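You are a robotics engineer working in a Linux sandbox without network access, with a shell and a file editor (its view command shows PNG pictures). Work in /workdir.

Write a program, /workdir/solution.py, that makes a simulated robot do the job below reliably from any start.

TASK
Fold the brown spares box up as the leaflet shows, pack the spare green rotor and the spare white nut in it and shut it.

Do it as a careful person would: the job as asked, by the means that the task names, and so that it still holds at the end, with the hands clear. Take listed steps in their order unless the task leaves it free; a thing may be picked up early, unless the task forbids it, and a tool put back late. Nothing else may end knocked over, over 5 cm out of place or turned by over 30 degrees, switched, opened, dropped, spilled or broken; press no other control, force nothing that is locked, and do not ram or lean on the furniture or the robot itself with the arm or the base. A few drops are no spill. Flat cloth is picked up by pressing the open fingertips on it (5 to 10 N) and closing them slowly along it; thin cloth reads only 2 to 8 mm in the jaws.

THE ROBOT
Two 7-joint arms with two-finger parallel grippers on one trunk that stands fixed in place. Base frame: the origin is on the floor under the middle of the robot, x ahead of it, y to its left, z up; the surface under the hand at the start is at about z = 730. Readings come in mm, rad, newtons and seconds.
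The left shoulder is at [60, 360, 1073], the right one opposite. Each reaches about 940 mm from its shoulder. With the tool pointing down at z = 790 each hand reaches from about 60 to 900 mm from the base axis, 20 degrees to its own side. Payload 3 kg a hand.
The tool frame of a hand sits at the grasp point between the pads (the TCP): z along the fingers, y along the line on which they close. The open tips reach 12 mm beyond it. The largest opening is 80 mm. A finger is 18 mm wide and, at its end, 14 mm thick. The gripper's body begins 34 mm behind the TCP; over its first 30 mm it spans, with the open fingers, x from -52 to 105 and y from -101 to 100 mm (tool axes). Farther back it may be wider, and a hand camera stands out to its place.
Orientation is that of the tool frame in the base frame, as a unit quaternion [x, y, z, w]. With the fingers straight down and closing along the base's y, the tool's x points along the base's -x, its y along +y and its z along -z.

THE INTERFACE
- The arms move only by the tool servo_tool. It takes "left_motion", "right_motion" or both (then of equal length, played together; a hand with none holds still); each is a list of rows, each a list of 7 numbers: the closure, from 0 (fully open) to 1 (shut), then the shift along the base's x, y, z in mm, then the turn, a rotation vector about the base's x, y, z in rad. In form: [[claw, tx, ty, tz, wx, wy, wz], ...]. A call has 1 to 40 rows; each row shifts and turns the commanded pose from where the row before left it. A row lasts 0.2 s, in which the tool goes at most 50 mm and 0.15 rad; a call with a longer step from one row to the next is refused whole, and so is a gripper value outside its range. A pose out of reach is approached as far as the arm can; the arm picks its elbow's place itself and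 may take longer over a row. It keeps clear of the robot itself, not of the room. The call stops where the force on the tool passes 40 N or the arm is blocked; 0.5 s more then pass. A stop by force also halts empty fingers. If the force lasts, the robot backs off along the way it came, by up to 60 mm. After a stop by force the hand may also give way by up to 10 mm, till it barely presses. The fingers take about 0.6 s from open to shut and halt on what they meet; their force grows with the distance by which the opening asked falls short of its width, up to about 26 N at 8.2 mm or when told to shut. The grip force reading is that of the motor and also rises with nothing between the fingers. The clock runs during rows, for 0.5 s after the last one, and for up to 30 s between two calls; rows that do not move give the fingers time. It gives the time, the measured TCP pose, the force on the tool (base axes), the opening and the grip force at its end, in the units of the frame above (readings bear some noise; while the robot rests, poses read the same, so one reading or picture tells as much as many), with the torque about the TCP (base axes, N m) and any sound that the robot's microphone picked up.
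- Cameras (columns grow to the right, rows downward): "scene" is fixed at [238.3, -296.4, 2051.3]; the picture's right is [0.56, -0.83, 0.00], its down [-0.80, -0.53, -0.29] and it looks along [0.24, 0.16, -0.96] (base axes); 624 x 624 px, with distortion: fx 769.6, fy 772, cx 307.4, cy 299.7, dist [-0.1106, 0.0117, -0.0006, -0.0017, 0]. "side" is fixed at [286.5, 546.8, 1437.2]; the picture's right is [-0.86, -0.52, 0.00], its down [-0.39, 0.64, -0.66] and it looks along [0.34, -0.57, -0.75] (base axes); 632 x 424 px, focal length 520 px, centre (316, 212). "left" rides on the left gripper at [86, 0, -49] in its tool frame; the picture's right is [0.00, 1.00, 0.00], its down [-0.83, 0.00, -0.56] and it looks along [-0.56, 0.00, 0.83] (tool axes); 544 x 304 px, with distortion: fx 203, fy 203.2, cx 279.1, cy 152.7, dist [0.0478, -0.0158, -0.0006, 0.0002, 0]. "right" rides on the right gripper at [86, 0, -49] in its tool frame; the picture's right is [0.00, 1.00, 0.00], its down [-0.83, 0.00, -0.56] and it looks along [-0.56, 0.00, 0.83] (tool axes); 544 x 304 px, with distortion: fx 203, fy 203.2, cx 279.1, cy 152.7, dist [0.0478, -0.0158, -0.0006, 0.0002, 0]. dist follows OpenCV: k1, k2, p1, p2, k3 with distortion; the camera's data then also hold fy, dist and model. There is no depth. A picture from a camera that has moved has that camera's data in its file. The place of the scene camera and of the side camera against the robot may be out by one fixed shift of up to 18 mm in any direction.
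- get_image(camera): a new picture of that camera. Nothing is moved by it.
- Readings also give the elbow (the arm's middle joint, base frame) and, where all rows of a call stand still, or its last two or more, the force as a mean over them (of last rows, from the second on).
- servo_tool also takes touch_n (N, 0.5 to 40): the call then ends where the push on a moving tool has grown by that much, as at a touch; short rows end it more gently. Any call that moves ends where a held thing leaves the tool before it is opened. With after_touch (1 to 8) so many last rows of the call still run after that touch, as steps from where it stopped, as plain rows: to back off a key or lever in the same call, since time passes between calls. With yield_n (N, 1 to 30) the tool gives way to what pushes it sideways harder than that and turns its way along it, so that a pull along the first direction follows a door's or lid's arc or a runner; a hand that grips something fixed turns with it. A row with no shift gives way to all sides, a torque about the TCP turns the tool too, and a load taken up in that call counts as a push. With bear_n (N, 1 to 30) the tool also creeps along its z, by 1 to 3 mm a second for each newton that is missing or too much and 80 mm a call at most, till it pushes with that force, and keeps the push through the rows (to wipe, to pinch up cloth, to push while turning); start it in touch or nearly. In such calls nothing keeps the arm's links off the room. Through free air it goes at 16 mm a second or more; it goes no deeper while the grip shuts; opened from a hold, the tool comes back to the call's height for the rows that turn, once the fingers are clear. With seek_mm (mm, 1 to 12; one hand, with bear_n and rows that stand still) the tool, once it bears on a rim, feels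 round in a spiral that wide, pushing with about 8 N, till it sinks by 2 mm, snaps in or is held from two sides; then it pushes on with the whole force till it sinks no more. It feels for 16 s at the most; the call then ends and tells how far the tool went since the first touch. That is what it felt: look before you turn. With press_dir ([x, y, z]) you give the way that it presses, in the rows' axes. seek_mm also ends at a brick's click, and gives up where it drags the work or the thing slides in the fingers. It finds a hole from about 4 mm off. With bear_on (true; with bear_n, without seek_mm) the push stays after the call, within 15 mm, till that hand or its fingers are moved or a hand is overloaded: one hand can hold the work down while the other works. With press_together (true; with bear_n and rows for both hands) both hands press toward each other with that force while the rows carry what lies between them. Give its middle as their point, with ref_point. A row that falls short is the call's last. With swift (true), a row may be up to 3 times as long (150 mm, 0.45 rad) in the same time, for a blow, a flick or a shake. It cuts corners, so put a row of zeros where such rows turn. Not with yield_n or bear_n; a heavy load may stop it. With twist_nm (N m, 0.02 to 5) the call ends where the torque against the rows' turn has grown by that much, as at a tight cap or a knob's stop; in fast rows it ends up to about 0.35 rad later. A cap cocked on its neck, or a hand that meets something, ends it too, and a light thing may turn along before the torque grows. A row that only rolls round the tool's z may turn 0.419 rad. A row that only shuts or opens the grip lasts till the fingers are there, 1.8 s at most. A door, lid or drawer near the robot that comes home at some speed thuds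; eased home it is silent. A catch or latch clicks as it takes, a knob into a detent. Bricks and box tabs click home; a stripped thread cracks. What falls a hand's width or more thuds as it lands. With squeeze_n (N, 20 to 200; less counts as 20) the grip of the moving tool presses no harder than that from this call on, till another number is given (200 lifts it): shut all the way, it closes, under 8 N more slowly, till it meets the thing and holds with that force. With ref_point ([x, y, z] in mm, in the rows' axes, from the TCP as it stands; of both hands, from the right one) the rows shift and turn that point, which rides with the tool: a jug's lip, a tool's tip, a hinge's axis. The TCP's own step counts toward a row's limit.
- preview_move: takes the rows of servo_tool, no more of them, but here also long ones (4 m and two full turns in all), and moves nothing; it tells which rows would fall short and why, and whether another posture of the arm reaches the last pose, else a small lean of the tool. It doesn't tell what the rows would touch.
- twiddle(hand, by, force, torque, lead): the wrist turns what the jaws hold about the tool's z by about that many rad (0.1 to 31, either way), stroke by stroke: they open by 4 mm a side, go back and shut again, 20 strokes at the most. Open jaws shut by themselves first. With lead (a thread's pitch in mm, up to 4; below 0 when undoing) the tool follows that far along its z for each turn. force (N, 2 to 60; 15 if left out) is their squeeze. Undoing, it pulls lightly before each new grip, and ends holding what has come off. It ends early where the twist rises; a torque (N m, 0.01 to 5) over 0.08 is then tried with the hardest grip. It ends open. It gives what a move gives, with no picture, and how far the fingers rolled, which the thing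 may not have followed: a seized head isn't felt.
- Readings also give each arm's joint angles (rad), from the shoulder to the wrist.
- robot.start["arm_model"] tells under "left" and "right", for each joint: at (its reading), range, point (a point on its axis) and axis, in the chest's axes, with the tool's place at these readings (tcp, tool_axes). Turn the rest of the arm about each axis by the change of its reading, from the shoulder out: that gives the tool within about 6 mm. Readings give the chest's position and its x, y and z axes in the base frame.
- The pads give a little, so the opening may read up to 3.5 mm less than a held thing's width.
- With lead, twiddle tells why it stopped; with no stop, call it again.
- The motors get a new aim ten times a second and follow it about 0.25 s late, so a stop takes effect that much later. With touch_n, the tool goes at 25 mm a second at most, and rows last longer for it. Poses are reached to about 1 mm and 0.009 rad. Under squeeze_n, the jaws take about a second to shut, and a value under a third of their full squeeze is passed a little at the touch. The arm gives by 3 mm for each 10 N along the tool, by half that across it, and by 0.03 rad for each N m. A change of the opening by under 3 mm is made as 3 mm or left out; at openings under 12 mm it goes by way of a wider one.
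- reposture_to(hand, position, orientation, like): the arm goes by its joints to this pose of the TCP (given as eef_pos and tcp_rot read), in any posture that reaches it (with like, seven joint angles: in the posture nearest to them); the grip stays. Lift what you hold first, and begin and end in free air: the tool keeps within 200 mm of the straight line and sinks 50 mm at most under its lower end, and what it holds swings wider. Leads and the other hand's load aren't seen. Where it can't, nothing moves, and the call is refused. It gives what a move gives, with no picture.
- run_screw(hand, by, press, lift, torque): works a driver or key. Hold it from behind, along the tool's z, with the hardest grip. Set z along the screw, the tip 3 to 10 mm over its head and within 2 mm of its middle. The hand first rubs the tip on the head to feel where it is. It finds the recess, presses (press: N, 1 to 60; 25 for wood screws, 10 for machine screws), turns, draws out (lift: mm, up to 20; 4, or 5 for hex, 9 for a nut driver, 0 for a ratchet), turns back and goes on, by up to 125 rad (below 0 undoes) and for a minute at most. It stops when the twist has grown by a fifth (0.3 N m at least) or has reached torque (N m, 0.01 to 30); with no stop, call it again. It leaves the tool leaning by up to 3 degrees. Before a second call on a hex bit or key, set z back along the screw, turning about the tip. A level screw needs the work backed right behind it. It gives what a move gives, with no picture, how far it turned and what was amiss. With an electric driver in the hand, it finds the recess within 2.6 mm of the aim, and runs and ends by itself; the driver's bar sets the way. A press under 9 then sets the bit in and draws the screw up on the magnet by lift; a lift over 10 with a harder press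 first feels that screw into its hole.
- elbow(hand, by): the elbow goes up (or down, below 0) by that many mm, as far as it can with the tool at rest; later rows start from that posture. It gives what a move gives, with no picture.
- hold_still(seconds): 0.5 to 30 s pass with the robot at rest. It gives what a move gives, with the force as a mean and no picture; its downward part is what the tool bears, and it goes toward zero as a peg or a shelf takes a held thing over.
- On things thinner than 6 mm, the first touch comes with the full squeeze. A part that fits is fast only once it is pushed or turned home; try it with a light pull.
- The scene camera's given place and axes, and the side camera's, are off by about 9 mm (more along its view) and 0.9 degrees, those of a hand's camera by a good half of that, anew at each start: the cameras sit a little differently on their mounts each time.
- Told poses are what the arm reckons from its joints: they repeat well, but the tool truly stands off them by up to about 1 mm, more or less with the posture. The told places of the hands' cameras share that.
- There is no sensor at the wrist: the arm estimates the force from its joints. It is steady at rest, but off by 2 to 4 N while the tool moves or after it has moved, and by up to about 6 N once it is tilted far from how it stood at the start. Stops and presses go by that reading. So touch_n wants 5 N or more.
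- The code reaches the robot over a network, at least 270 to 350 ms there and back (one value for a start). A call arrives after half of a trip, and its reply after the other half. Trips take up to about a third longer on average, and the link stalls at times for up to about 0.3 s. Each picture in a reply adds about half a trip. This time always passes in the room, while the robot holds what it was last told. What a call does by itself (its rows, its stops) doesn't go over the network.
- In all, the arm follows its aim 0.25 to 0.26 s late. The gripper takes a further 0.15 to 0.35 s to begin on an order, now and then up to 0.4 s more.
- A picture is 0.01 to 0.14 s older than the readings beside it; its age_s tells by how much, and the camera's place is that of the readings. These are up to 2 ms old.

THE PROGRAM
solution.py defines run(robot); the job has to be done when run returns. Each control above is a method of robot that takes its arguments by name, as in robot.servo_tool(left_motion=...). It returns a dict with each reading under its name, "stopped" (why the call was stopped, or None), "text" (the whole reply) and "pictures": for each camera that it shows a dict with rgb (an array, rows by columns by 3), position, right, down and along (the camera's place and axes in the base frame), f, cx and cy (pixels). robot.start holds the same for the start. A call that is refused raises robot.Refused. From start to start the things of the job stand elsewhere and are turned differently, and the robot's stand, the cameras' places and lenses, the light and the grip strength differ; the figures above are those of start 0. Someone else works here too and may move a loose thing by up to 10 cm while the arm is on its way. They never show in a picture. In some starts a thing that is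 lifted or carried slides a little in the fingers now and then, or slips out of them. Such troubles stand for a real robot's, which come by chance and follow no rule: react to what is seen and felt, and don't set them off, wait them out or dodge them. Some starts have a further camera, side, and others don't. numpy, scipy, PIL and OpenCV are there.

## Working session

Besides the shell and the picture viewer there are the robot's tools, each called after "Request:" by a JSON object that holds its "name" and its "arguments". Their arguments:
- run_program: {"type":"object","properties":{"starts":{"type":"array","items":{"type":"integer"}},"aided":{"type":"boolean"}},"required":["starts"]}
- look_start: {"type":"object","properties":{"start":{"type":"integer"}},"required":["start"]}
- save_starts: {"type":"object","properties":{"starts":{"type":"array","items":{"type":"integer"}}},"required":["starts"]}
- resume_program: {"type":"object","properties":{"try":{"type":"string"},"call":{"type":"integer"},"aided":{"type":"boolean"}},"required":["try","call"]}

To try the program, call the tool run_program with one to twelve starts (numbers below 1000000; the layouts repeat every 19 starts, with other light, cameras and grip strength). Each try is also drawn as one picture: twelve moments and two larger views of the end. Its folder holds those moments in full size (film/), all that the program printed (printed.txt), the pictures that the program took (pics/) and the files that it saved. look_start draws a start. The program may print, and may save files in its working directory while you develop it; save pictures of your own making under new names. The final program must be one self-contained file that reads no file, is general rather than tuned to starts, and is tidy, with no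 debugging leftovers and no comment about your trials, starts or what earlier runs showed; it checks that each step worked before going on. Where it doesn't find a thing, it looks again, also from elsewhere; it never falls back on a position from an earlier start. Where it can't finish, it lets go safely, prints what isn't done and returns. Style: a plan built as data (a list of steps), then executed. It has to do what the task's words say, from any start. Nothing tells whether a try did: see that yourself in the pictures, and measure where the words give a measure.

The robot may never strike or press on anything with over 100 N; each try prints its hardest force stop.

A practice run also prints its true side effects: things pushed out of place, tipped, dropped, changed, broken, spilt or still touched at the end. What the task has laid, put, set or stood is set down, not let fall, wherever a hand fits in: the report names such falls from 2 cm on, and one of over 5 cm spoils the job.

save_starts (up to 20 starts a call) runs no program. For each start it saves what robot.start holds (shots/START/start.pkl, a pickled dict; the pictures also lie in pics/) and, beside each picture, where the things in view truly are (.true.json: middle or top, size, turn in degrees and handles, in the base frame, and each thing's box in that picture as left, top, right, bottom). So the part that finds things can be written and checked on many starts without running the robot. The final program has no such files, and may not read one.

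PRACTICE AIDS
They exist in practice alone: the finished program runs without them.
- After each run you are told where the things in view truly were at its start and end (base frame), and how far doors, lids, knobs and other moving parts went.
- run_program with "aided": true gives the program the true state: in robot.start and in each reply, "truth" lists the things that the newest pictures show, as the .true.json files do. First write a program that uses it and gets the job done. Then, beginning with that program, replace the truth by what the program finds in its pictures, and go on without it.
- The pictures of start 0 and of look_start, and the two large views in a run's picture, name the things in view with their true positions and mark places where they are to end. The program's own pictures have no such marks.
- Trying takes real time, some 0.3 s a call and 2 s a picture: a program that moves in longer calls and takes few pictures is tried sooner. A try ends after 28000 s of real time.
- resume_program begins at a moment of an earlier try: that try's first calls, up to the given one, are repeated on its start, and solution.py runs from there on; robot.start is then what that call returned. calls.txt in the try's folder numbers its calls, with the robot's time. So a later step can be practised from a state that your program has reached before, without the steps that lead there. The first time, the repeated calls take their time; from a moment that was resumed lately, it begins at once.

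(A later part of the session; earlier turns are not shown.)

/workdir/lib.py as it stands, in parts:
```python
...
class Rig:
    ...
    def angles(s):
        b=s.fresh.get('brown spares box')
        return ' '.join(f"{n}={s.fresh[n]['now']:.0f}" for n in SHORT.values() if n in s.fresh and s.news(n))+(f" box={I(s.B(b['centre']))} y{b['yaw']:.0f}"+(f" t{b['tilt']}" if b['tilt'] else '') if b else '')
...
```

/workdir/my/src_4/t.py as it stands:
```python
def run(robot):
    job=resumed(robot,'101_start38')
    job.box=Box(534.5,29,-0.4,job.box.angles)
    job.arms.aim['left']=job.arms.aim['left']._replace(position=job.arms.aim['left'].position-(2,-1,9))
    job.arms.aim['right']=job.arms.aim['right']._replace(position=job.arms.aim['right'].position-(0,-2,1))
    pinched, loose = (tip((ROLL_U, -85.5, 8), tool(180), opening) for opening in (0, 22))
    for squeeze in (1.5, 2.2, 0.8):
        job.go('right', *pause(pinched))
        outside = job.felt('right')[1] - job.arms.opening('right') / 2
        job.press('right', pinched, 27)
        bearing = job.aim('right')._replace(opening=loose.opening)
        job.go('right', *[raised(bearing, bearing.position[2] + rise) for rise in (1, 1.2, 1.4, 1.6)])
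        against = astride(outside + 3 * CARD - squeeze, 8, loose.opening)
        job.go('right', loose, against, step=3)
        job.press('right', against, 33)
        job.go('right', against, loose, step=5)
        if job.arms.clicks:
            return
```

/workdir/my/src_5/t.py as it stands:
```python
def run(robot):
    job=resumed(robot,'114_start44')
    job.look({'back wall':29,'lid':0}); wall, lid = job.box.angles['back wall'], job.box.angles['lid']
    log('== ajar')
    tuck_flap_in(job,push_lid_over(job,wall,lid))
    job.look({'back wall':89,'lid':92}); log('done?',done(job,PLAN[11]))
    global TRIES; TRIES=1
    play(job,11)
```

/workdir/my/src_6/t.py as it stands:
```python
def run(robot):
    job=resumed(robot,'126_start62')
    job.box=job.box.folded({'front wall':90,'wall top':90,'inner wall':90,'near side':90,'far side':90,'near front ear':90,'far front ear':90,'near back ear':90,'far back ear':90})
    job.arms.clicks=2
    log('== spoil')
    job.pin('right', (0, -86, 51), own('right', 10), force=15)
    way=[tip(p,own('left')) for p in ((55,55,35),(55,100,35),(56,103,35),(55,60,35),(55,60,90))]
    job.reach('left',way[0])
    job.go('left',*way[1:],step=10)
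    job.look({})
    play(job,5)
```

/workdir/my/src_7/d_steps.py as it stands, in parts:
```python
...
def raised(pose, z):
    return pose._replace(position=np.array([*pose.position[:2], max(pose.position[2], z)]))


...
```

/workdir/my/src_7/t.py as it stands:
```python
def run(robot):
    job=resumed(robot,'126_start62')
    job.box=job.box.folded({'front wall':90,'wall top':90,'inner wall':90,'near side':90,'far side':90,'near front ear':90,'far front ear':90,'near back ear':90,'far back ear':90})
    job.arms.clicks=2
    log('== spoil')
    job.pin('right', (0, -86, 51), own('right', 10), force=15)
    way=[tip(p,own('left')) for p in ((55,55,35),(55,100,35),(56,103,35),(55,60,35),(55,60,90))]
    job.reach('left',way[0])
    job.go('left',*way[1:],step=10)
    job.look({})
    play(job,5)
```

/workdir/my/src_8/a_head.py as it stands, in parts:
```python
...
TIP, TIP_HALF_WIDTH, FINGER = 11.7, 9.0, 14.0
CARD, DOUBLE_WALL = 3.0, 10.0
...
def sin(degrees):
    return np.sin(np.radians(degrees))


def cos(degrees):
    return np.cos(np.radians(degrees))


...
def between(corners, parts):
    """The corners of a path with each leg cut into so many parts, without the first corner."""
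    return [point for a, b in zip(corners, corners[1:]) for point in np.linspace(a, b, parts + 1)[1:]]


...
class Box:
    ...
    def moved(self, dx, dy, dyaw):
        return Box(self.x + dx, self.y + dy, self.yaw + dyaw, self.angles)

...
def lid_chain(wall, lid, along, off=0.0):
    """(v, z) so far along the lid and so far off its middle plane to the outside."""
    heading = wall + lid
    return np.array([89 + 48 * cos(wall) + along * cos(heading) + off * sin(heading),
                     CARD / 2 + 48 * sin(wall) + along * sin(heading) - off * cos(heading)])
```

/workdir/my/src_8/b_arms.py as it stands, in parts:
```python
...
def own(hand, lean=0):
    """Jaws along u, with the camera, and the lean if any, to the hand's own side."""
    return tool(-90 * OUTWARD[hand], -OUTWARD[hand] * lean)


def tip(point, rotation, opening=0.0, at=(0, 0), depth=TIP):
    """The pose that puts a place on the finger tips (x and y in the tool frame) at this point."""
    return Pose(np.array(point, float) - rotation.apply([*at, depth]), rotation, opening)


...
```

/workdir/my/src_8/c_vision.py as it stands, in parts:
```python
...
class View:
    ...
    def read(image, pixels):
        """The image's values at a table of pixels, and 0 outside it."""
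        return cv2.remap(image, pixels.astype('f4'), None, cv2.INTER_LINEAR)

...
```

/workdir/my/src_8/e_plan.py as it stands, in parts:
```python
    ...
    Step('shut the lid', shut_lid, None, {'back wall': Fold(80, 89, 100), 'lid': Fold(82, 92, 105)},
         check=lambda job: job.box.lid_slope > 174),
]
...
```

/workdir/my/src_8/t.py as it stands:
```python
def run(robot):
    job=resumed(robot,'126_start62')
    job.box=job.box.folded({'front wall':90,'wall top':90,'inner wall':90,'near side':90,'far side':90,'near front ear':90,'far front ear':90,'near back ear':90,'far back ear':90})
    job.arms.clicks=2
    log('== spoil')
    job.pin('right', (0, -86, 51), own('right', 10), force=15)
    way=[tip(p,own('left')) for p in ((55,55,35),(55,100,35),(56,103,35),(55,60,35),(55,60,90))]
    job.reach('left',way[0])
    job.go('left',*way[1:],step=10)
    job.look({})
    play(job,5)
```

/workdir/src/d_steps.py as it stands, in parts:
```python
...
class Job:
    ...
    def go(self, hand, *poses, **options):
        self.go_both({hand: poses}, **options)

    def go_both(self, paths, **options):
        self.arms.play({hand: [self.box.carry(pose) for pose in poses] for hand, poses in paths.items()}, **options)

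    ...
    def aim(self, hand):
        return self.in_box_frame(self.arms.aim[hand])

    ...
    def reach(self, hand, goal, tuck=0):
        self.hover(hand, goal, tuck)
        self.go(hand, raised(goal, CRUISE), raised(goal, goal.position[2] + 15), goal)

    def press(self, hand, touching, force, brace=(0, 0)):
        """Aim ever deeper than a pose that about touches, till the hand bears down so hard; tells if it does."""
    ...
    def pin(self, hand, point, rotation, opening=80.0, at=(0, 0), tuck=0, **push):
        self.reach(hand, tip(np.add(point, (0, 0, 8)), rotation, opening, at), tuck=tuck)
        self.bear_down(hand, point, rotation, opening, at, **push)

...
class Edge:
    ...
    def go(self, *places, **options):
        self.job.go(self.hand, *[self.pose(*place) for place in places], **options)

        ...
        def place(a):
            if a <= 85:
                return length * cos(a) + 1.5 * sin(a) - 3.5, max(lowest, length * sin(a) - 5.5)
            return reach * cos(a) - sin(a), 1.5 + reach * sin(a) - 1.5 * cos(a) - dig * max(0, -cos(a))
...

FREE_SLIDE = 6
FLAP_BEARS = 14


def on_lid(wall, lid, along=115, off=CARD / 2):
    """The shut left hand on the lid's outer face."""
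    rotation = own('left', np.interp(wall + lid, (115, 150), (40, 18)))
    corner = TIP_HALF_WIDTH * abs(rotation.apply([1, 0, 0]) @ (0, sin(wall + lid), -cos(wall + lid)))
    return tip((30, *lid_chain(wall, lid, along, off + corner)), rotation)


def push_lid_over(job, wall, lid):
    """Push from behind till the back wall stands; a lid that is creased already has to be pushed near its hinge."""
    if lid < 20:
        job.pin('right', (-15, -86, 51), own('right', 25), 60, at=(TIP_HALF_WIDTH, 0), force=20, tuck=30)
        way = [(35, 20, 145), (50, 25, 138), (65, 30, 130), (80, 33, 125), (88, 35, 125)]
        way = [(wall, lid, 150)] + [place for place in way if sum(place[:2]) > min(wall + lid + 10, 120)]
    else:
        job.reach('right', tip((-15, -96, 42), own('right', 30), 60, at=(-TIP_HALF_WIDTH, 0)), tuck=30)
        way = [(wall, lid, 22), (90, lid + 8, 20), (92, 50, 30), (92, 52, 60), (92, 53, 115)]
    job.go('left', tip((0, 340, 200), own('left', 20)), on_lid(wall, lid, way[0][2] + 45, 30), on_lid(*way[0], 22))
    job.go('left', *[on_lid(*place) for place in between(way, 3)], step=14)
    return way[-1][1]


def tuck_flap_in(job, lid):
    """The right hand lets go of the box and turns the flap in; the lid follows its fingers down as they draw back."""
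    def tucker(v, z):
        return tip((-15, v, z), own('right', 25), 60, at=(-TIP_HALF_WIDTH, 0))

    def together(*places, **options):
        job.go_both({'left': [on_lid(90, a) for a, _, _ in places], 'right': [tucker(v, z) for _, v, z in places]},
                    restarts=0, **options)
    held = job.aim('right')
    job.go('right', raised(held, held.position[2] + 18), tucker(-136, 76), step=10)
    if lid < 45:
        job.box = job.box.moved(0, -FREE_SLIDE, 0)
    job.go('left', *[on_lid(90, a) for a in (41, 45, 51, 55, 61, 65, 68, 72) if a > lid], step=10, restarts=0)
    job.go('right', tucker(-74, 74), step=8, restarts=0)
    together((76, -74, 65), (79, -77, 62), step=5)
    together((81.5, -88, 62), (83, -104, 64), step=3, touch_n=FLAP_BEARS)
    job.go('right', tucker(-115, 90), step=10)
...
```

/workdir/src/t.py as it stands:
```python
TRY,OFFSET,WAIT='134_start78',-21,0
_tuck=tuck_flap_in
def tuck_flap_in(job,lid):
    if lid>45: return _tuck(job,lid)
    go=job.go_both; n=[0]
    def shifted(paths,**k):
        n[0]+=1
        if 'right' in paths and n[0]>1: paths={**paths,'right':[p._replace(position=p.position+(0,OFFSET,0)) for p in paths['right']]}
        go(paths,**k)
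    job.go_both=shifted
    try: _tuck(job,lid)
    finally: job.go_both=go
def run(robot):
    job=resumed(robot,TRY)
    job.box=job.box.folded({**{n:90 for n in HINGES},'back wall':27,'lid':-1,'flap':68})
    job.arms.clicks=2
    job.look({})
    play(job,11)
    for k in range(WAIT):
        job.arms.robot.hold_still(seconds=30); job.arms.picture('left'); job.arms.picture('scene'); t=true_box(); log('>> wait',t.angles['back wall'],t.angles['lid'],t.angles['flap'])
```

```bash
cd /workdir && C=200 my/G 138 "^== shut" 6,40
```

```text
[714] shifted  R -15,-149,83 e 0,0,0 F 0,2,0 w59.9 | LID=30 box=-1,-5 y-1
[717] shifted  L 29,-16,99 e -1,0,1 F 0,0,1 | LID=70 box=-1,-6 y-2
[719] shifted  (l F -2,2,4) R -14,-109,79 e 1,-1,-1 F 1,-5,-2 w59.9 | FL=80 box=-1,-6 y-2
[721] shifted  L 29,-20,85 e -1,0,0 F 2,0,1 R -15,-111,69 e 0,0,0 F 0,0,0 w59.9 | LID=78 FL=69 box=-1,-6 y-2
[724] shifted  L 29,-21,79 e -1,0,1 F 1,-2,1 R -15,-138,70 e 0,0,0 F 0,2,0 w59.9 | LID=82 FL=64 box=0,-6 y-2
[725] shifted  R -15,-150,96 e 0,-1,-1 F 1,0,-1 w59.9 | box=0,-6 y-2
[728] shut_lid  L 29,-22,70 e -1,0,9 F 1,0,2 stopped in row 7 (left hand): the force on the tool changed by as much as was asked; the commanded pose now li | LID=87 FL=31 box=0,-7 y-2
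!! While trying to shut the lid: stopped in row 7 (left hand): the force on the tool changed by as much as was asked; the commanded pose now lies on the row's line, as far along as the tool got
>> at 534,1 y-2.2 err 1.1,-1.7,0.0 BW=50(70) LID=51(50) q0.97 clicks 2
[746] reach  R -15,-110,48 e 0,0,0 F 1,-1,0 w59.9 | BW=51 box=-1,2 y-0
[749] push_lid_over  L 29,150,74 e -1,0,0 F 0,3,-1 w29.9 | box=-1,2 y-0
[754] push_lid_over  L 30,0,130 e 0,0,0 F 1,2,-2 | BW=82 LID=63 box=-1,-4 y-1
[756] tuck_flap_in  R -15,-149,83 e 0,0,0 F 1,1,-1 w59.9 | box=-1,-4 y-1
[758] tuck_flap_in  L 30,-16,98 e 0,0,0 F 2,1,2 | BW=86 LID=76 box=-1,-7 y-1
[760] tuck_flap_in  (l F -6,10,25) R -16,-89,75 e -1,-2,-6 F 4,-6,-19 w60.3 | BW=90 LID=68 FL=103 RB=90 LB=90 box=0,-5 y-2
[762] together  L 30,-19,91 e 0,1,6 F -1,6,13 R -15,-90,69 e 0,0,0 F 1,1,1 w59.9 | BW=86 LID=80 FL=89 box=1,4 y-1
[765] together  L 31,-19,92 e 1,2,14 F 1,0,4 R -15,-109,70 e 0,9,-1 F 2,-1,-1 w59.9 stopped in row 9 (left hand): the force on the tool changed by as much as was asked; the commanded pose now li | box
!! While trying to shut the lid: stopped in row 9 (left hand): the force on the tool changed by as much as was asked; the commanded pose now lies on the row's line, as far along as the tool got
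>> at 535,6 y-2.7 err 0.1,0.6,0.2 BW=87(86) LID=79(81) q1.00 clicks 2
[786] reach  L 30,-17,94 e 0,0,0 F 1,2,-1 |
[788] shut_lid  L 30,-19,90 e 0,4,29 F 1,1,2 stopped in row 5 (left hand): the force on the tool changed by as much as was asked; the commanded pose now li |
!! While trying to shut the lid: stopped in row 5 (left hand): the force on the tool changed by as much as was asked; the commanded pose now lies on the row's line, as far along as the tool got
>> at 535,3 y-2.8 err 0.1,-2.2,0.1 BW=83(86) LID=83(81) q1.00 clicks 2
[809] reach  L 30,-18,94 e 0,-1,0 F 0,1,-1 | box=0,2 y-0
[811] shut_lid  L 31,-19,91 e 1,3,30 F 0,1,1 stopped in row 5 (left hand): the force on the tool changed by as much as was asked; the commanded pose now li |
!! While trying to shut the lid: stopped in row 5 (left hand): the force on the tool changed by as much as was asked; the commanded pose now lies on the row's line, as far along as the tool got
>> at 535,2 y-2.8 err 0.4,-1.8,0.1 BW=83(86) LID=83(81) q1.00 clicks 2
[832] reach  L 30,-17,94 e 0,0,0 F 0,2,-1 | box=-1,2 y-0
[834] shut_lid  L 31,-19,91 e 1,4,30 F -1,1,2 stopped in row 5 (left hand): the force on the tool changed by as much as was asked; the commanded pose now li |
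!! While trying to shut the lid: stopped in row 5 (left hand): the force on the tool changed by as much as was asked; the commanded pose now lies on the row's line, as far along as the tool got
>> at 536,1 y-2.8 err -0.2,-1.5,0.1 BW=83(86) LID=83(81) q1.00 clicks 2
!! END could not shut the lid
```

```bash
cd /workdir && python3 - <<'E'
p='src/d_steps.py'; s=open(p).read()
old=s[s.index('FREE_SLIDE = 6'):]
new='''FLAP_BEARS = 14


def on_lid(wall, lid, along=115, off=CARD / 2):
    """The shut left hand on the lid's outer face."""
    rotation = own('left', np.interp(wall + lid, (115, 150), (40, 18)))
    corner = TIP_HALF_WIDTH * abs(rotation.apply([1, 0, 0]) @ (0, sin(wall + lid), -cos(wall + lid)))
    return tip((30, *lid_chain(wall, lid, along, off + corner)), rotation)


def push_lid_over(job, wall, lid):
    """Push from behind till the back wall stands; a lid that is creased already has to be pushed near its hinge.

    Tells the lid's fold, and how far the box will give way to the left hand once the right one has let go of it.
    """
    if lid < 20:
        job.pin('right', (-15, -86, 51), own('right', 25), 60, at=(TIP_HALF_WIDTH, 0), force=20, tuck=30)
        way = [(35, 20, 145), (50, 25, 138), (65, 30, 130), (80, 33, 125), (88, 35, 125)]
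        way, give = [(wall, lid, 150)] + [place for place in way if sum(place[:2]) > min(wall + lid + 10, 120)], 16
    else:
        job.reach('right', tip((-15, -96, 42), own('right', 30), 60, at=(-TIP_HALF_WIDTH, 0)), tuck=30)
        way, give = [(wall, lid, 22), (90, min(lid + 8, 62), 20), (92, 50, 30), (92, 52, 60), (92, 53, 115)], 6
    job.go('left', tip((0, 340, 200), own('left', 20)), on_lid(wall, lid, way[0][2] + 45, 30), on_lid(*way[0], 22))
    job.go('left', *[on_lid(*place) for place in between(way, 3)], step=14)
    return way[-1][1], give


def tuck_flap_in(job, lid, give, lead=10):
    """The right hand turns the flap in, by so many mm more than needed, and the lid follows as it draws back."""
    def tucker(v, z):
        return tip((-15, v, z), own('right', 25), 60, at=(-TIP_HALF_WIDTH, 0))

    def together(*places, **options):
        job.go_both({'left': [on_lid(90, a) for a, _, _ in places], 'right': [tucker(v, z) for _, v, z in places]},
                    restarts=0, **options)
    held = job.aim('right')
    job.go('right', raised(held, held.position[2] + 18), tucker(-136, 76), step=10)
    job.box = job.box.moved(0, lead - give, 0)
    job.go('left', *[on_lid(90, a) for a in (41, 45, 51, 55, 61, 65, 68, 72) if a > lid], step=10, restarts=0)
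    job.go('right', tucker(-74, 74), step=8, restarts=0)
    together((76, -74, 65), (79, -77, 62), step=5)
    together((81.5, -88, 62), (83, -104, 64), step=3, touch_n=FLAP_BEARS)
    job.go('right', tucker(-115, 90), step=10)


def shut_lid(job):
    """The last push ends at a touch, so that a flap that has landed on the wall is not crushed."""
    wall, lid = job.box.angles['back wall'], job.box.angles['lid']
    if wall + lid < 171:
        tuck_flap_in(job, *push_lid_over(job, wall, lid))
    else:
        job.reach('left', on_lid(90, 74))
    job.go('left', *[on_lid(90, a) for a in (84, 87, 90, 92)], step=3, restarts=0, touch_n=FLAP_BEARS)
    job.go('left', raised(job.aim('left'), 90), step=5)
'''
s=s.replace(old,new); open(p,'w').write(s)
p='src/t.py'; s=open(p).read()
s=s.replace('(job,lid)','(job,lid,give)').replace("'back wall':27,'lid':-1,'flap':68","'back wall':BW,'lid':LID,'flap':FL").replace('_tuck=','BW,LID,FL=86,81,88\n_tuck=')
open(p,'w').write(s)
E
my/P 138_start78 0 2; awk '$2>764 && $2<787' runs/138_start78/calls.txt | tr '\n' ';'
```

```text
325 764.8 s servo_tool;326 766.5 s servo_tool;327 769.1 s reposture_to;328 771.6 s reposture_to;329 773.7 s servo_tool;330 774.1 s get_image;331 774.7 s get_image;332 781.5 s reposture_to;333 785.9 s servo_tool;
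```

Request:
{"name": "resume_program", "arguments": {"try": "138_start78", "call": 331, "aided": true}}

```text
start 78: the program ran to its end; ended at 1039 s after 90 calls; force stops 0; side effects: none; picture: runs/139_start78/film.png
truly, at the start (base frame, mm): brown spares box middle [535.0, -1.0, 731.0], turned 5.0 degrees; spare green rotor middle [594.0, -282.0, 746.0], turned -38.0 degrees; brown spares box inside top [534.0, 1.0, 733.0], turned 5.0 degrees; spare white nut middle [504.0, -313.0, 743.0], turned -68.0 degrees; brown spares box right back ear middle [645.0, 121.0, 731.0], turned to 0.0 degrees (shut 90.0, open 0.0); brown spares box right lid wing middle [626.0, 232.0, 731.0], turned to 0.0 degrees (shut 90.0, open 0.0); brown spares box back wall middle [525.0, 112.0, 731.0], turned to -0.0 degrees (shut 90.0, open 0.0); brown spares box lid middle [516.0, 220.0, 731.0], turned to 0.0 degrees (shut 90.0, open 0.0); brown spares box right side middle [655.0, 9.0, 731.0], turned to 0.0 degrees (shut 90.0, open 0.0); spares box leaflet middle [851.0, -7.0, 863.0], turned -82.0 degrees; grey tray middle [561.0, -289.0, 735.0], turned -68.0 degrees; brown spares box lid flap middle [508.0, 323.0, 731.0], turned to 0.0 degrees (shut 90.0, open 0.0); brown spares box inner wall middle [548.0, -168.0, 731.0], turned to -0.0 degrees (shut 90.0, open 0.0); brown spares box left lid wing middle [406.0, 214.0, 731.0], turned to 0.0 degrees (shut 90.0, open 0.0); brown spares box left back ear middle [405.0, 101.0, 731.0], turned to 0.0 degrees (shut 90.0, open 0.0); brown spares box left front ear middle [424.0, -125.0, 731.0], turned to -0.0 degrees (shut 90.0, open 0.0)
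truly, at the end (base frame, mm): brown spares box middle [539.0, 50.0, 731.0], turned -3.0 degrees; spare green rotor middle [517.0, 47.0, 745.0], turned -30.0 degrees; brown spares box inside top [539.0, 52.0, 733.0], turned -3.0 degrees; spare white nut middle [596.0, 46.0, 742.0], turned -47.0 degrees; brown spares box lid flap middle [535.0, -26.0, 799.0], turned to 88.2 degrees (shut 90.0, open 0.0); brown spares box wall top middle [535.0, -36.0, 780.0], turned to 89.0 degrees (shut 90.0, open 0.0); brown spares box front wall middle [535.0, -39.0, 756.0], turned to 89.4 degrees (shut 90.0, open 0.0); brown spares box inner wall middle [535.0, -32.0, 756.0], turned to 90.1 degrees (shut 90.0, open 0.0); brown spares box lid middle [539.0, 60.0, 799.0], turned to 80.7 degrees (shut 90.0, open 0.0); brown spares box right lid wing middle [631.0, 49.0, 781.0], turned to 90.4 degrees (shut 90.0, open 0.0); brown spares box left lid wing middle [447.0, 57.0, 781.0], turned to 90.4 degrees (shut 90.0, open 0.0); brown spares box right side middle [636.0, 45.0, 756.0], turned to 89.2 degrees (shut 90.0, open 0.0); brown spares box left side middle [442.0, 55.0, 756.0], turned to 89.2 degrees (shut 90.0, open 0.0); grey tray middle [561.0, -289.0, 735.0], turned -68.0 degrees; brown spares box back wall middle [543.0, 141.0, 756.0], turned to 86.1 degrees (shut 90.0, open 0.0); brown spares box right back ear middle [613.0, 133.0, 756.0], turned to 89.3 degrees (shut 90.0, open 0.0)
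truly, parts that move: brown spares box right back ear turns from 90 (shut) to 0 (open) degrees: 0 at the start, 0 to 90 on the way, 89.3 at the end; brown spares box right lid wing turns from 90 (shut) to 0 (open) degrees: 0 at the start, 0 to 91.1 on the way, 90.4 at the end; brown spares box back wall turns from 90 (shut) to 0 (open) degrees: -0 at the start, -0 to 90.5 on the way, 86.1 at the end; brown spares box lid turns from 90 (shut) to 0 (open) degrees: 0 at the start, -0.9 to 86.7 on the way, 80.7 at the end; brown spares box right side turns from 90 (shut) to 0 (open) degrees: 0 at the start, 0 to 89.2 on the way, 89.2 at the end; brown spares box lid flap turns from 90 (shut) to 0 (open) degrees: 0 at the start, 0 to 102.6 on the way, 88.2 at the end; brown spares box inner wall turns from 90 (shut) to 0 (open) degrees: -0 at the start, -0 to 91 on the way, 90.1 at the end; brown spares box left lid wing turns from 90 (shut) to 0 (open) degrees: 0 at the start, 0 to 91.1 on the way, 90.4 at the end
While trying to shut the lid: stopped in row 8 (left hand): the force on the tool changed by as much as was asked; the commanded pose now lies on the row's line, as far along as the tool got
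While trying to shut the lid: stopped in row 8 (left hand): the force on the tool changed by as much as was asked; the commanded pose now lies on the row's line, as far along as the tool got
While trying to shut the lid: stopped in row 6 (left hand): the force on the tool changed by as much as was asked; the commanded pose now lies on the row's line, as far along as the tool got
While trying to shut the lid: stopped in row 8 (left hand): the force on the tool changed by as much as was asked; the commanded pose now lies on the row's line, as far along as the tool got
While trying to shut the lid: stopped in row 6 (left hand): the force on the tool changed by as much as was asked; the commanded pose now lies on the row's line, as far along as the tool got
END could not shut the lid
```

```bash
cd /workdir && C=200 my/G 139 "^>>" 1,40
```

```text
>> at 535,7 y-2.6 err 0.4,1.7,0.3 q1.00 clicks 2
== shut the lid
[789] reach  R -15,-109,48 e 0,1,0 F 0,-1,0 w59.9 | LB=89 box=0,-2 y-0
[792] push_lid_over  L 30,79,87 e 0,-1,-1 F 1,1,-1 w10.1 | box=0,-2 y-0
[797] push_lid_over  L 30,0,129 e 0,0,-1 F 0,0,-1 | box=0,-2 y-0
[799] tuck_flap_in  R -16,-149,83 e -1,0,0 F 0,-2,-1 w59.9 | box=0,-2 y-0
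[801] tuck_flap_in  L 30,-16,96 e 0,0,-1 F 2,2,-1 | box=0,-6 y-0
[804] tuck_flap_in  R -15,-87,80 e 0,0,-1 F 0,-1,0 w59.9 | box=0,2 y-0
[806] together  L 30,-19,91 e 0,1,6 F -1,6,13 R -16,-90,69 e -1,0,0 F 1,0,0 w59.9 | box=-1,3 y-0
[808] together  L 30,-20,91 e 0,1,14 F -1,0,3 R -15,-105,69 e 0,12,-2 F 1,-1,0 w59.9 stopped in row 8 (left hand): the force on the tool changed by as much as was asked; the commanded pose now li | bo
!! While trying to shut the lid: stopped in row 8 (left hand): the force on the tool changed by as much as was asked; the commanded pose now lies on the row's line, as far along as the tool got
>> at 536,16 y-2.9 err 0.9,2.0,0.0 BW=87(86) LID=80(81) q1.00 clicks 2
[827] reach  R -15,-109,47 e 0,0,0 F 0,0,1 w61.4 | box=-1,-2 y-0
[830] push_lid_over  L 30,79,87 e 0,0,0 F 2,1,-1 w11.5 | box=-1,-2 y-0
[834] push_lid_over  L 30,0,129 e 0,1,0 F 0,1,0 | box=-1,-2 y-0
[837] tuck_flap_in  R -15,-149,83 e 0,0,0 F 1,0,-3 w61.4 | box=-1,-2 y-0
[839] tuck_flap_in  L 30,-15,97 e 0,1,-1 F 0,2,0 | box=-1,-6 y-0
[842] tuck_flap_in  R -16,-88,80 e -1,-1,0 F 0,-2,1 w61.4 | box=0,2 y-0
[843] together  L 30,-19,91 e 0,1,6 F -1,7,14 R -15,-90,69 e 0,0,0 F 0,-1,0 w61.4 | box=0,3 y-0
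[846] together  L 30,-19,91 e 0,2,13 F 0,2,4 R -16,-107,70 e -1,10,-1 F 0,0,0 w61.4 stopped in row 8 (left hand): the force on the tool changed by as much as was asked; the commanded pose now li | box
!! While trying to shut the lid: stopped in row 8 (left hand): the force on the tool changed by as much as was asked; the commanded pose now lies on the row's line, as far along as the tool got
>> at 537,26 y-2.7 err 0.5,3.1,0.2 BW=88(86) LID=79(81) q1.00 clicks 2
[865] reach  R -14,-109,48 e 1,1,0 F 2,-1,1 w59.9 | box=0,-3 y-0
[869] push_lid_over  L 30,79,88 e 0,1,0 F 0,0,0 w6.7 | box=0,-3 y-0
[873] push_lid_over  L 29,0,129 e -1,1,0 F -1,1,0 | box=0,-3 y-0
[875] tuck_flap_in  R -15,-149,83 e 0,0,0 F 1,0,-1 w59.9 | box=0,-3 y-0
[877] tuck_flap_in  L 29,-16,97 e -1,0,-1 F 1,1,0 | box=0,-7 y-0
[880] tuck_flap_in  R -15,-88,81 e 0,0,0 F 1,-2,1 w59.9 | box=0,2 y-0
[882] together  L 30,-19,91 e 0,1,6 F -1,4,13 R -15,-90,69 e 0,0,0 F -1,0,1 w59.9 | box=0,3 y-0
[884] together  L 30,-19,91 e 0,2,13 F -1,0,3 R -15,-102,70 e 0,15,-1 F 0,0,0 w59.9 stopped in row 6 (left hand): the force on the tool changed by as much as was asked; the commanded pose now li | box
!! While trying to shut the lid: stopped in row 6 (left hand): the force on the tool changed by as much as was asked; the commanded pose now lies on the row's line, as far along as the tool got
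>> at 537,35 y-2.6 err 0.5,1.8,0.3 BW=87(86) LID=79(81) q0.99 clicks 2
[904] reach  R -15,-109,47 e 0,0,0 F 1,-1,0 w61.4 | box=0,-2 y-0
[907] push_lid_over  L 30,80,88 e 0,0,0 F 1,-1,-1 w8.3 | box=0,-2 y-0
[911] push_lid_over  L 31,0,129 e 1,0,0 F 0,2,-1 | box=0,-2 y-0
[914] tuck_flap_in  R -16,-149,83 e -1,0,0 F 0,1,0 w61.4 | box=0,-2 y-0
[916] tuck_flap_in  L 30,-16,97 e 0,0,0 F 2,2,-1 | box=0,-6 y-0
[918] tuck_flap_in  R -15,-87,81 e 0,0,0 F 1,-1,1 w61.4 | box=0,2 y-0
[920] together  L 31,-19,91 e 1,1,6 F -3,4,14 R -16,-90,68 e -1,0,0 F 1,0,1 w61.4 | box=1,3 y-0
[923] together  L 31,-19,91 e 1,2,13 F 1,0,2 R -15,-107,70 e 0,10,-1 F 1,0,0 w61.4 stopped in row 8 (left hand): the force on the tool changed by as much as was asked; the commanded pose now li | box=
```

```bash
cd /workdir && python3 - <<'E'
p='src/d_steps.py'; s=open(p).read()
s=s.replace("(90, min(lid + 8, 62), 20)","(90, lid + 8, 20)")
old=s[s.index('def tuck_flap_in'):]
new='''def on_flap(v, z):
    """The right hand's fingers on the flap's outer face, above the front wall."""
    return tip((-15, v, z), own('right', 25), 60, at=(-TIP_HALF_WIDTH, 0))


def lower_lid(job, *places, **options):
    """Both hands together; a place is the lid's fold and (v, z) of the fingers on the flap."""
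    job.go_both({'left': [on_lid(90, lid) for lid, _, _ in places], 'right': [on_flap(v, z) for _, v, z in places]},
                restarts=0, **options)


def turn_flap_in(job, lid, give, lead=13):
    """The right hand lets go of the box and turns the flap in, by so many mm more than it needs to clear the wall."""
    held = job.aim('right')
    job.go('right', raised(held, held.position[2] + 18), on_flap(-136, 76), step=10)
    job.box = job.box.moved(0, lead - give, 0)
    job.go('left', *[on_lid(90, a) for a in (41, 45, 51, 55, 61, 65, 68, 72) if a > lid], step=10, restarts=0)
    job.go('right', on_flap(-74, 74), step=8, restarts=0)
    lower_lid(job, (76, -74, 65), (79, -77, 62), step=5)


def free_flap(job, lid):
    """Push a flap that stands on the wall off it, while the left hand holds the box by bearing on the lid."""
    job.reach('right', on_flap(-115, 66), tuck=30)
    job.reach('left', on_lid(90, lid - 5))
    job.press('left', on_lid(90, lid - 1), 13)
    job.go('right', on_flap(-72, 62), step=4, restarts=0)


def shut_lid(job):
    """The lid follows the fingers down as they leave the flap, and stops at a touch rather than crush it."""
    wall, lid = job.box.angles['back wall'], job.box.angles['lid']
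    if wall + lid < 171:
        if wall + lid < 161:
            turn_flap_in(job, *push_lid_over(job, wall, lid))
        else:
            free_flap(job, wall + lid - 90)
        lower_lid(job, (81.5, -88, 62), (83, -104, 64), step=3, touch_n=FLAP_BEARS)
        job.go('right', on_flap(-115, 90), step=10)
    else:
        job.reach('left', on_lid(90, 74))
    job.go('left', *[on_lid(90, a) for a in (84, 87, 90, 92)], step=3, restarts=0, touch_n=FLAP_BEARS)
    job.go('left', raised(job.aim('left'), 90), step=5)
'''
s=s.replace(old,new); open(p,'w').write(s)
p='src/t.py'; s=open(p).read()
s=s.replace('tuck_flap_in','turn_flap_in')
open(p,'w').write(s)
E
my/P 138_start78 0 2
```

```text
(no output)
```

Request:
{"name": "resume_program", "arguments": {"try": "138_start78", "call": 331, "aided": true}}

```text
start 78: the program ran to its end; ended at 887 s after 31 calls; force stops 0; side effects: none; picture: runs/140_start78/film.png
truly, at the start (base frame, mm): brown spares box middle [535.0, -1.0, 731.0], turned 5.0 degrees; spare green rotor middle [594.0, -282.0, 746.0], turned -38.0 degrees; brown spares box inside top [534.0, 1.0, 733.0], turned 5.0 degrees; spare white nut middle [504.0, -313.0, 743.0], turned -68.0 degrees; brown spares box right back ear middle [645.0, 121.0, 731.0], turned to 0.0 degrees (shut 90.0, open 0.0); brown spares box right lid wing middle [626.0, 232.0, 731.0], turned to 0.0 degrees (shut 90.0, open 0.0); brown spares box back wall middle [525.0, 112.0, 731.0], turned to -0.0 degrees (shut 90.0, open 0.0); brown spares box lid middle [516.0, 220.0, 731.0], turned to 0.0 degrees (shut 90.0, open 0.0); brown spares box right side middle [655.0, 9.0, 731.0], turned to 0.0 degrees (shut 90.0, open 0.0); spares box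 leaflet middle [851.0, -7.0, 863.0], turned -82.0 degrees; grey tray middle [561.0, -289.0, 735.0], turned -68.0 degrees; brown spares box lid flap middle [508.0, 323.0, 731.0], turned to 0.0 degrees (shut 90.0, open 0.0); brown spares box inner wall middle [548.0, -168.0, 731.0], turned to -0.0 degrees (shut 90.0, open 0.0); brown spares box left lid wing middle [406.0, 214.0, 731.0], turned to 0.0 degrees (shut 90.0, open 0.0); brown spares box left back ear middle [405.0, 101.0, 731.0], turned to 0.0 degrees (shut 90.0, open 0.0); brown spares box left front ear middle [424.0, -125.0, 731.0], turned to -0.0 degrees (shut 90.0, open 0.0)
truly, at the end (base frame, mm): brown spares box middle [537.0, 11.0, 731.0], turned -3.0 degrees; brown spares box inside top [537.0, 12.0, 733.0], turned -3.0 degrees; brown spares box wall top middle [532.0, -75.0, 780.0], turned to 88.4 degrees (shut 90.0, open 0.0); brown spares box front wall middle [532.0, -79.0, 756.0], turned to 89.4 degrees (shut 90.0, open 0.0); brown spares box inner wall middle [532.0, -71.0, 756.0], turned to 90.7 degrees (shut 90.0, open 0.0); brown spares box lid flap middle [532.0, -67.0, 754.0], turned to 85.2 degrees (shut 90.0, open 0.0); brown spares box lid middle [537.0, 18.0, 776.0], turned to 94.5 degrees (shut 90.0, open 0.0); brown spares box left lid wing middle [445.0, 20.0, 758.0], turned to 90.4 degrees (shut 90.0, open 0.0); brown spares box left side middle [440.0, 16.0, 756.0], turned to 89.6 degrees (shut 90.0, open 0.0); brown spares box right lid wing middle [629.0, 10.0, 758.0], turned to 90.4 degrees (shut 90.0, open 0.0); brown spares box right side middle [633.0, 6.0, 756.0], turned to 89.6 degrees (shut 90.0, open 0.0); grey tray middle [561.0, -289.0, 735.0], turned -68.0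 degrees; brown spares box back wall middle [541.0, 101.0, 756.0], turned to 87.6 degrees (shut 90.0, open 0.0); spares box leaflet middle [851.0, -7.0, 863.0], turned -82.0 degrees; yellow t-shirt middle [879.0, -353.0, 765.0], its own corners (two of the hem, then the upper outer ends) [[960.0, -358.0, 732.0], [884.0, -376.0, 731.0], [863.0, -255.0, 731.0], [940.0, -426.0, 733.0]], the middle of its top edge [787.0, -300.0, 732.0], 17% lying open
truly, parts that move: brown spares box right back ear turns from 90 (shut) to 0 (open) degrees: 0 at the start, 0 to 0 on the way, 0 at the end; brown spares box right lid wing turns from 90 (shut) to 0 (open) degrees: 0 at the start, 0 to 90.5 on the way, 90.4 at the end; brown spares box back wall turns from 90 (shut) to 0 (open) degrees: -0 at the start, -0 to 87.7 on the way, 87.6 at the end; brown spares box lid turns from 90 (shut) to 0 (open) degrees: 0 at the start, 0 to 94.5 on the way, 94.5 at the end; brown spares box right side turns from 90 (shut) to 0 (open) degrees: 0 at the start, 0 to 89.6 on the way, 89.6 at the end; brown spares box lid flap turns from 90 (shut) to 0 (open) degrees: 0 at the start, 0 to 91.1 on the way, 85.2 at the end; brown spares box inner wall turns from 90 (shut) to 0 (open) degrees: -0 at the start, -0 to 90.7 on the way, 90.7 at the end; brown spares box left lid wing turns from 90 (shut) to 0 (open) degrees: 0 at the start, 0 to 90.5 on the way, 90.4 at the end
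```

```bash
cd /workdir && C=200 my/G 140 "^>>" 1,26
```

```text
>> at 535,7 y-2.8 err 0.2,1.5,0.1 q1.00 clicks 2
== shut the lid
[788] reach  R -15,-128,73 e 0,1,0 F -1,-1,1 w59.9 |
[796] reach  L 30,-16,98 e 0,0,0 F 1,-1,2 |
[798] press  L 29,-18,90 e 0,0,4 F -2,2,11 |
[801] free_flap  (l F 1,1,2) R -14,-85,69 e 1,0,0 F 1,-2,0 w59.9 | LID=83 FL=91 box=0,6 y-0
[804] lower_lid  L 30,-21,78 e 0,0,1 F 0,0,2 R -15,-117,70 e 0,0,-1 F 1,1,-1 w59.9 | LID=87 box=2,5 y-0
[806] shut_lid  R -15,-129,96 e 0,-1,-1 F 1,0,0 w59.9 | box=2,5 y-0
[808] shut_lid  L 30,-23,62 e 0,0,1 F 0,-1,2 | BW=88 LID=94 FL=86 box=2,5 y-0
[810] shut_lid  L 30,-22,89 e 0,0,-1 F -2,-1,-2 | box=2,5 y-0
>> at 537,9 y-2.9 err -0.3,-1.9,-0.0 BW=85(88) LID=96(94) q0.88 clicks 2
>> wait 87.6 94.5 85.2
>> wait 87.6 94.5 85.2
```

```bash
cd /workdir && sed -i 's/^BW,LID,FL=.*/BW,LID,FL=27,-1,68/' src/t.py && my/P 134_start74 0 2
```

```text
(no output)
```

Request:
{"name": "resume_program", "arguments": {"try": "134_start74", "call": 290, "aided": true}}

```text
start 74: the program ran to its end; ended at 792 s after 34 calls; force stops 0; side effects: none; picture: runs/141_start74/film.png
truly, at the start (base frame, mm): brown spares box middle [509.0, 45.0, 731.0], turned -10.0 degrees; spare green rotor middle [492.0, -372.0, 746.0], turned -103.0 degrees; brown spares box inside top [510.0, 47.0, 733.0], turned -10.0 degrees; spare white nut middle [426.0, -303.0, 743.0], turned -133.0 degrees; grey tray middle [471.0, -345.0, 735.0], turned -133.0 degrees; brown spares box left side middle [390.0, 66.0, 731.0], turned to 0.0 degrees (shut 90.0, open 0.0); brown spares box left front ear middle [371.0, -48.0, 731.0], turned to -0.0 degrees (shut 90.0, open 0.0); brown spares box front wall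 middle [490.0, -66.0, 731.0], turned to -0.0 degrees (shut 90.0, open 0.0); brown spares box left back ear middle [410.0, 177.0, 731.0], turned to 0.0 degrees (shut 90.0, open 0.0); brown spares box wall top middle [486.0, -93.0, 731.0], turned to -0.0 degrees (shut 90.0, open 0.0); brown spares box back wall middle [528.0, 157.0, 731.0], turned to -0.0 degrees (shut 90.0, open 0.0); brown spares box inner wall middle [481.0, -120.0, 731.0], turned to -0.0 degrees (shut 90.0, open 0.0); brown spares box right side middle [628.0, 25.0, 731.0], turned to 0.0 degrees (shut 90.0, open 0.0); brown spares box right front ear middle [609.0, -88.0, 731.0], turned to -0.0 degrees (shut 90.0, open 0.0); brown spares box left lid wing middle [438.0, 285.0, 731.0], turned to 0.0 degrees (shut 90.0, open 0.0); brown spares box right back ear middle [647.0, 136.0, 731.0], turned to 0.0 degrees (shut 90.0, open 0.0)
truly, at the end (base frame, mm): brown spares box middle [534.0, 7.0, 731.0], turned -2.0 degrees; spare green rotor middle [509.0, 3.0, 745.0], turned -61.0 degrees; brown spares box inside top [534.0, 9.0, 733.0], turned -2.0 degrees; spare white nut middle [590.0, 8.0, 742.0], turned -116.0 degrees; brown spares box wall top middle [531.0, -79.0, 780.0], turned to 89.3 degrees (shut 90.0, open 0.0); brown spares box front wall middle [531.0, -82.0, 756.0], turned to 89.4 degrees (shut 90.0, open 0.0); brown spares box inner wall middle [531.0, -75.0, 756.0], turned to 89.8 degrees (shut 90.0, open 0.0); brown spares box lid flap middle [531.0, -71.0, 755.0], turned to 86.3 degrees (shut 90.0, open 0.0); brown spares box right front ear middle [598.0, -81.0, 756.0], turned to 89.6 degrees (shut 90.0, open 0.0); brown spares box left front ear middle [463.0, -77.0, 756.0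], turned to 89.6 degrees (shut 90.0, open 0.0); brown spares box lid middle [534.0, 13.0, 777.0], turned to 93.5 degrees (shut 90.0, open 0.0); brown spares box right lid wing middle [625.0, 8.0, 758.0], turned to 90.9 degrees (shut 90.0, open 0.0); brown spares box right side middle [630.0, 4.0, 756.0], turned to 89.4 degrees (shut 90.0, open 0.0); brown spares box left lid wing middle [442.0, 14.0, 758.0], turned to 91.0 degrees (shut 90.0, open 0.0); brown spares box left side middle [437.0, 10.0, 756.0], turned to 89.4 degrees (shut 90.0, open 0.0); brown spares box back wall middle [537.0, 97.0, 756.0], turned to 88.1 degrees (shut 90.0, open 0.0)
truly, parts that move: brown spares box left side turns from 90 (shut) to 0 (open) degrees: 0 at the start, 0 to 161.6 on the way, 89.4 at the end; brown spares box left front ear turns from 90 (shut) to 0 (open) degrees: -0 at the start, -78.9 to 167.7 on the way, 89.6 at the end; brown spares box front wall turns from 90 (shut) to 0 (open) degrees: -0 at the start, -0 to 91.5 on the way, 89.4 at the end; brown spares box left back ear turns from 90 (shut) to 0 (open) degrees: 0 at the start, -78.9 to 170.2 on the way, 89.4 at the end; brown spares box wall top turns from 90 (shut) to 0 (open) degrees: -0 at the start, -1 to 90.8 on the way, 89.3 at the end; brown spares box back wall turns from 90 (shut) to 0 (open) degrees: -0 at the start, -0.2 to 90.5 on the way, 88.1 at the end; brown spares box inner wall turns from 90 (shut) to 0 (open) degrees: -0 at the start, -1.2 to 110.8 on the way, 89.8 at the end; brown spares box right side turns from 90 (shut) to 0 (open) degrees: 0 at the start, 0 to 160.9 on the way, 89.4 at the end
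```

```bash
cd /workdir && C=200 my/G 141 "^== shut" 5,26; my/P 134_start78 -17 0
```

```text
[696] push_lid_over  L 30,34,167 e 0,1,1 F 2,0,-1 | BW=90 LID=30 box=0,-1 y0 t1
[698] shifted  R -15,-149,83 e 0,0,0 F 1,-1,0 w61.5 | LID=27 RB=90 box=-1,-11 y-1
[702] shifted  L 30,-16,98 e 0,1,1 F 2,1,0 | LID=69 box=-1,-12 y-2
[704] shifted  R -15,-88,81 e 0,-1,0 F 1,-3,-3 w58.8 | FL=124 box=-1,-12 y-3
[706] shifted  L 31,-19,86 e 1,1,1 F 2,2,4 R -15,-92,69 e 0,-2,1 F 1,-4,-1 w58.8 | LID=76 FL=121 box=-1,-10 y-2
[709] lower_lid  L 30,-21,79 e 0,1,1 F 2,1,1 R -15,-117,71 e 0,0,0 F 1,-1,-1 w59.2 | LID=82 FL=94 box=-1,-9 y-2
[710] shut_lid  R -15,-129,98 e 0,-1,1 F 1,0,-1 w59.2 | BW=89 box=-1,-10 y-2
[713] shut_lid  L 31,-22,62 e 1,1,1 F 1,-1,3 | LID=93 FL=87 box=0,-10 y-2
[715] shut_lid  L 30,-23,90 e 0,0,0 F 2,0,-1 | box=0,-10 y-2
>> at 533,5 y-2.1 err -0.8,-1.7,-0.3 BW=88(88) LID=93(94) q0.96 clicks 2
>> wait 88.1 93.5 86.3
>> wait 88.1 93.5 86.3
```

Request:
{"name": "resume_program", "arguments": {"try": "134_start78", "call": 289, "aided": true}}

```text
start 78: the program ran to its end; ended at 778 s after 43 calls; force stops 0; side effects: none; picture: runs/142_start78/film.png
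truly, at the start (base frame, mm): brown spares box middle [535.0, -1.0, 731.0], turned 5.0 degrees; spare green rotor middle [594.0, -282.0, 746.0], turned -38.0 degrees; brown spares box inside top [534.0, 1.0, 733.0], turned 5.0 degrees; spare white nut middle [504.0, -313.0, 743.0], turned -68.0 degrees; brown spares box right back ear middle [645.0, 121.0, 731.0], turned to 0.0 degrees (shut 90.0, open 0.0); brown spares box right lid wing middle [626.0, 232.0, 731.0], turned to 0.0 degrees (shut 90.0, open 0.0); brown spares box back wall middle [525.0, 112.0, 731.0], turned to -0.0 degrees (shut 90.0, open 0.0); brown spares box lid middle [516.0, 220.0, 731.0], turned to 0.0 degrees (shut 90.0, open 0.0); brown spares box right side middle [655.0, 9.0, 731.0], turned to 0.0 degrees (shut 90.0, open 0.0); spares box leaflet middle [851.0, -7.0, 863.0], turned -82.0 degrees; grey tray middle [561.0, -289.0, 735.0], turned -68.0 degrees; brown spares box lid flap middle [508.0, 323.0, 731.0], turned to 0.0 degrees (shut 90.0, open 0.0); brown spares box inner wall middle [548.0, -168.0, 731.0], turned to -0.0 degrees (shut 90.0, open 0.0); brown spares box left lid wing middle [406.0, 214.0, 731.0], turned to 0.0 degrees (shut 90.0, open 0.0); brown spares box left back ear middle [405.0, 101.0, 731.0], turned to 0.0 degrees (shut 90.0, open 0.0); brown spares box left front ear middle [424.0, -125.0, 731.0], turned to -0.0 degrees (shut 90.0, open 0.0)
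truly, at the end (base frame, mm): brown spares box middle [533.0, -4.0, 731.0], turned -3.0 degrees; spare green rotor middle [512.0, -5.0, 745.0], turned -29.0 degrees; brown spares box inside top [533.0, -3.0, 733.0], turned -3.0 degrees; spare white nut middle [589.0, -4.0, 742.0], turned -46.0 degrees; brown spares box wall top middle [529.0, -90.0, 780.0], turned to 88.2 degrees (shut 90.0, open 0.0); brown spares box front wall middle [529.0, -94.0, 756.0], turned to 89.4 degrees (shut 90.0, open 0.0); brown spares box inner wall middle [529.0, -87.0, 756.0], turned to 91.0 degrees (shut 90.0, open 0.0); brown spares box lid flap middle [530.0, -82.0, 753.0], turned to 85.2 degrees (shut 90.0, open 0.0); brown spares box lid middle [534.0, 2.0, 776.0], turned to 94.6 degrees (shut 90.0, open 0.0); brown spares box right lid wing middle [625.0, -4.0, 757.0], turned to 90.7 degrees (shut 90.0, open 0.0); brown spares box right side middle [630.0, -9.0, 756.0], turned to 89.6 degrees (shut 90.0, open 0.0); brown spares box left lid wing middle [442.0, 4.0, 757.0], turned to 90.6 degrees (shut 90.0, open 0.0); brown spares box left side middle [437.0, 0.0, 756.0], turned to 89.6 degrees (shut 90.0, open 0.0); grey tray middle [561.0, -289.0, 735.0], turned -68.0 degrees; brown spares box back wall middle [538.0, 86.0, 756.0], turned to 87.6 degrees (shut 90.0, open 0.0); brown spares box right back ear middle [607.0, 78.0, 756.0], turned to 89.7 degrees (shut 90.0, open 0.0)
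truly, parts that move: brown spares box right back ear turns from 90 (shut) to 0 (open) degrees: 0 at the start, 0 to 90 on the way, 89.7 at the end; brown spares box right lid wing turns from 90 (shut) to 0 (open) degrees: 0 at the start, 0 to 91.1 on the way, 90.7 at the end; brown spares box back wall turns from 90 (shut) to 0 (open) degrees: -0 at the start, -0 to 90.5 on the way, 87.6 at the end; brown spares box lid turns from 90 (shut) to 0 (open) degrees: 0 at the start, -0.7 to 94.6 on the way, 94.6 at the end; brown spares box right side turns from 90 (shut) to 0 (open) degrees: 0 at the start, 0 to 89.6 on the way, 89.6 at the end; brown spares box lid flap turns from 90 (shut) to 0 (open) degrees: 0 at the start, 0 to 121.4 on the way, 85.2 at the end; brown spares box inner wall turns from 90 (shut) to 0 (open) degrees: -0 at the start, -0 to 91 on the way, 91 at the end; brown spares box left lid wing turns from 90 (shut) to 0 (open) degrees: 0 at the start, 0 to 91.1 on the way, 90.6 at the end
While trying to shut the lid: stopped in row 4 (left hand): the force on the tool changed by as much as was asked; the commanded pose now lies on the row's line, as far along as the tool got
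```

```bash
cd /workdir && C=180 my/G 142 "^== shut" 6,40
```

```text
[715] shifted  R -15,-149,83 e 0,0,0 F 0,1,-1 w59.9 | LID=29 box=-1,-7 y-1
[718] shifted  L 28,-16,98 e -2,0,0 F 3,2,1 | LID=70 box=-2,-11 y-2
[720] shifted  (l F 0,5,9) R -15,-105,79 e 0,-1,-2 F 2,-5,-6 w60.1 | LID=68 FL=92 box=-1,-11 y-2
[722] shifted  L 29,-19,88 e -1,1,3 F 1,3,4 R -15,-107,69 e 0,0,1 F 1,-1,-2 w59.9 | LID=76 box=-1,-11 y-2
[724] lower_lid  L 29,-18,88 e -1,3,10 F 0,2,2 R -14,-105,70 e 1,12,-1 F 1,-3,1 w59.9 stopped in row 4 (left hand): the force on the tool changed by as much as was asked; the comma
!! While trying to shut the lid: stopped in row 4 (left hand): the force on the tool changed by as much as was asked; the commanded pose now lies on the row's line, as far along as
>> at 533,-1 y-1.7 err 0.3,-1.8,0.1 BW=49(49) LID=40(41) q0.99 clicks 2
[742] reach  R -15,-110,48 e 0,0,0 F 1,0,1 w59.9 | box=0,2 y-0
[745] push_lid_over  L 29,157,68 e -1,0,0 F 0,3,0 w25.0 | box=0,2 y-0
[750] push_lid_over  L 30,-1,129 e 0,0,0 F 1,2,-1 | BW=88 LID=57 FL=68 box=0,-5 y-1
[752] turn_flap_in  R -15,-149,82 e 0,0,-1 F 0,1,0 w59.9 | BW=85 LID=60 box=0,-6 y-1
[754] turn_flap_in  L 29,-16,97 e -1,0,0 F 1,2,0 | LID=74 box=-1,-13 y-1
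[757] turn_flap_in  R -15,-87,81 e 0,0,0 F 0,-4,-1 w59.9 | FL=121 box=0,-12 y-1
[759] lower_lid  L 30,-19,86 e 0,0,1 F 1,3,3 R -15,-90,69 e 0,0,0 F 1,-2,0 w59.9 | BW=88 LID=80 box=0,-11 y-1
[761] lower_lid  L 30,-21,78 e 0,0,0 F 1,0,1 R -14,-117,70 e 1,1,-1 F 1,0,0 w59.9 | LID=86 FL=91 box=0,-10 y-1
[763] shut_lid  R -15,-128,96 e 0,0,-1 F 1,0,-1 w59.9 | box=0,-10 y-1
[765] shut_lid  L 30,-22,62 e 0,0,1 F 0,0,4 | LID=94 FL=85 box=0,-10 y-1
[767] shut_lid  L 30,-22,89 e 0,0,-1 F 0,1,-3 | box=0,-10 y-1
>> at 533,-6 y-2.7 err 0.4,-2.0,0.2 BW=84(88) LID=98(95) q0.90 clicks 2
```

```bash
cd /workdir && sed -i 's/job.box.lid_slope > 174/job.box.lid_slope > 177/' src/e_plan.py && sed -i 's/FLAP_BEARS/FLAP_SAFE_FORCE/g' src/d_steps.py && cp -r src my/src_9 && ./B && awk 'length>120' src/[a-e]_*.py
```

```text
(no output)
```

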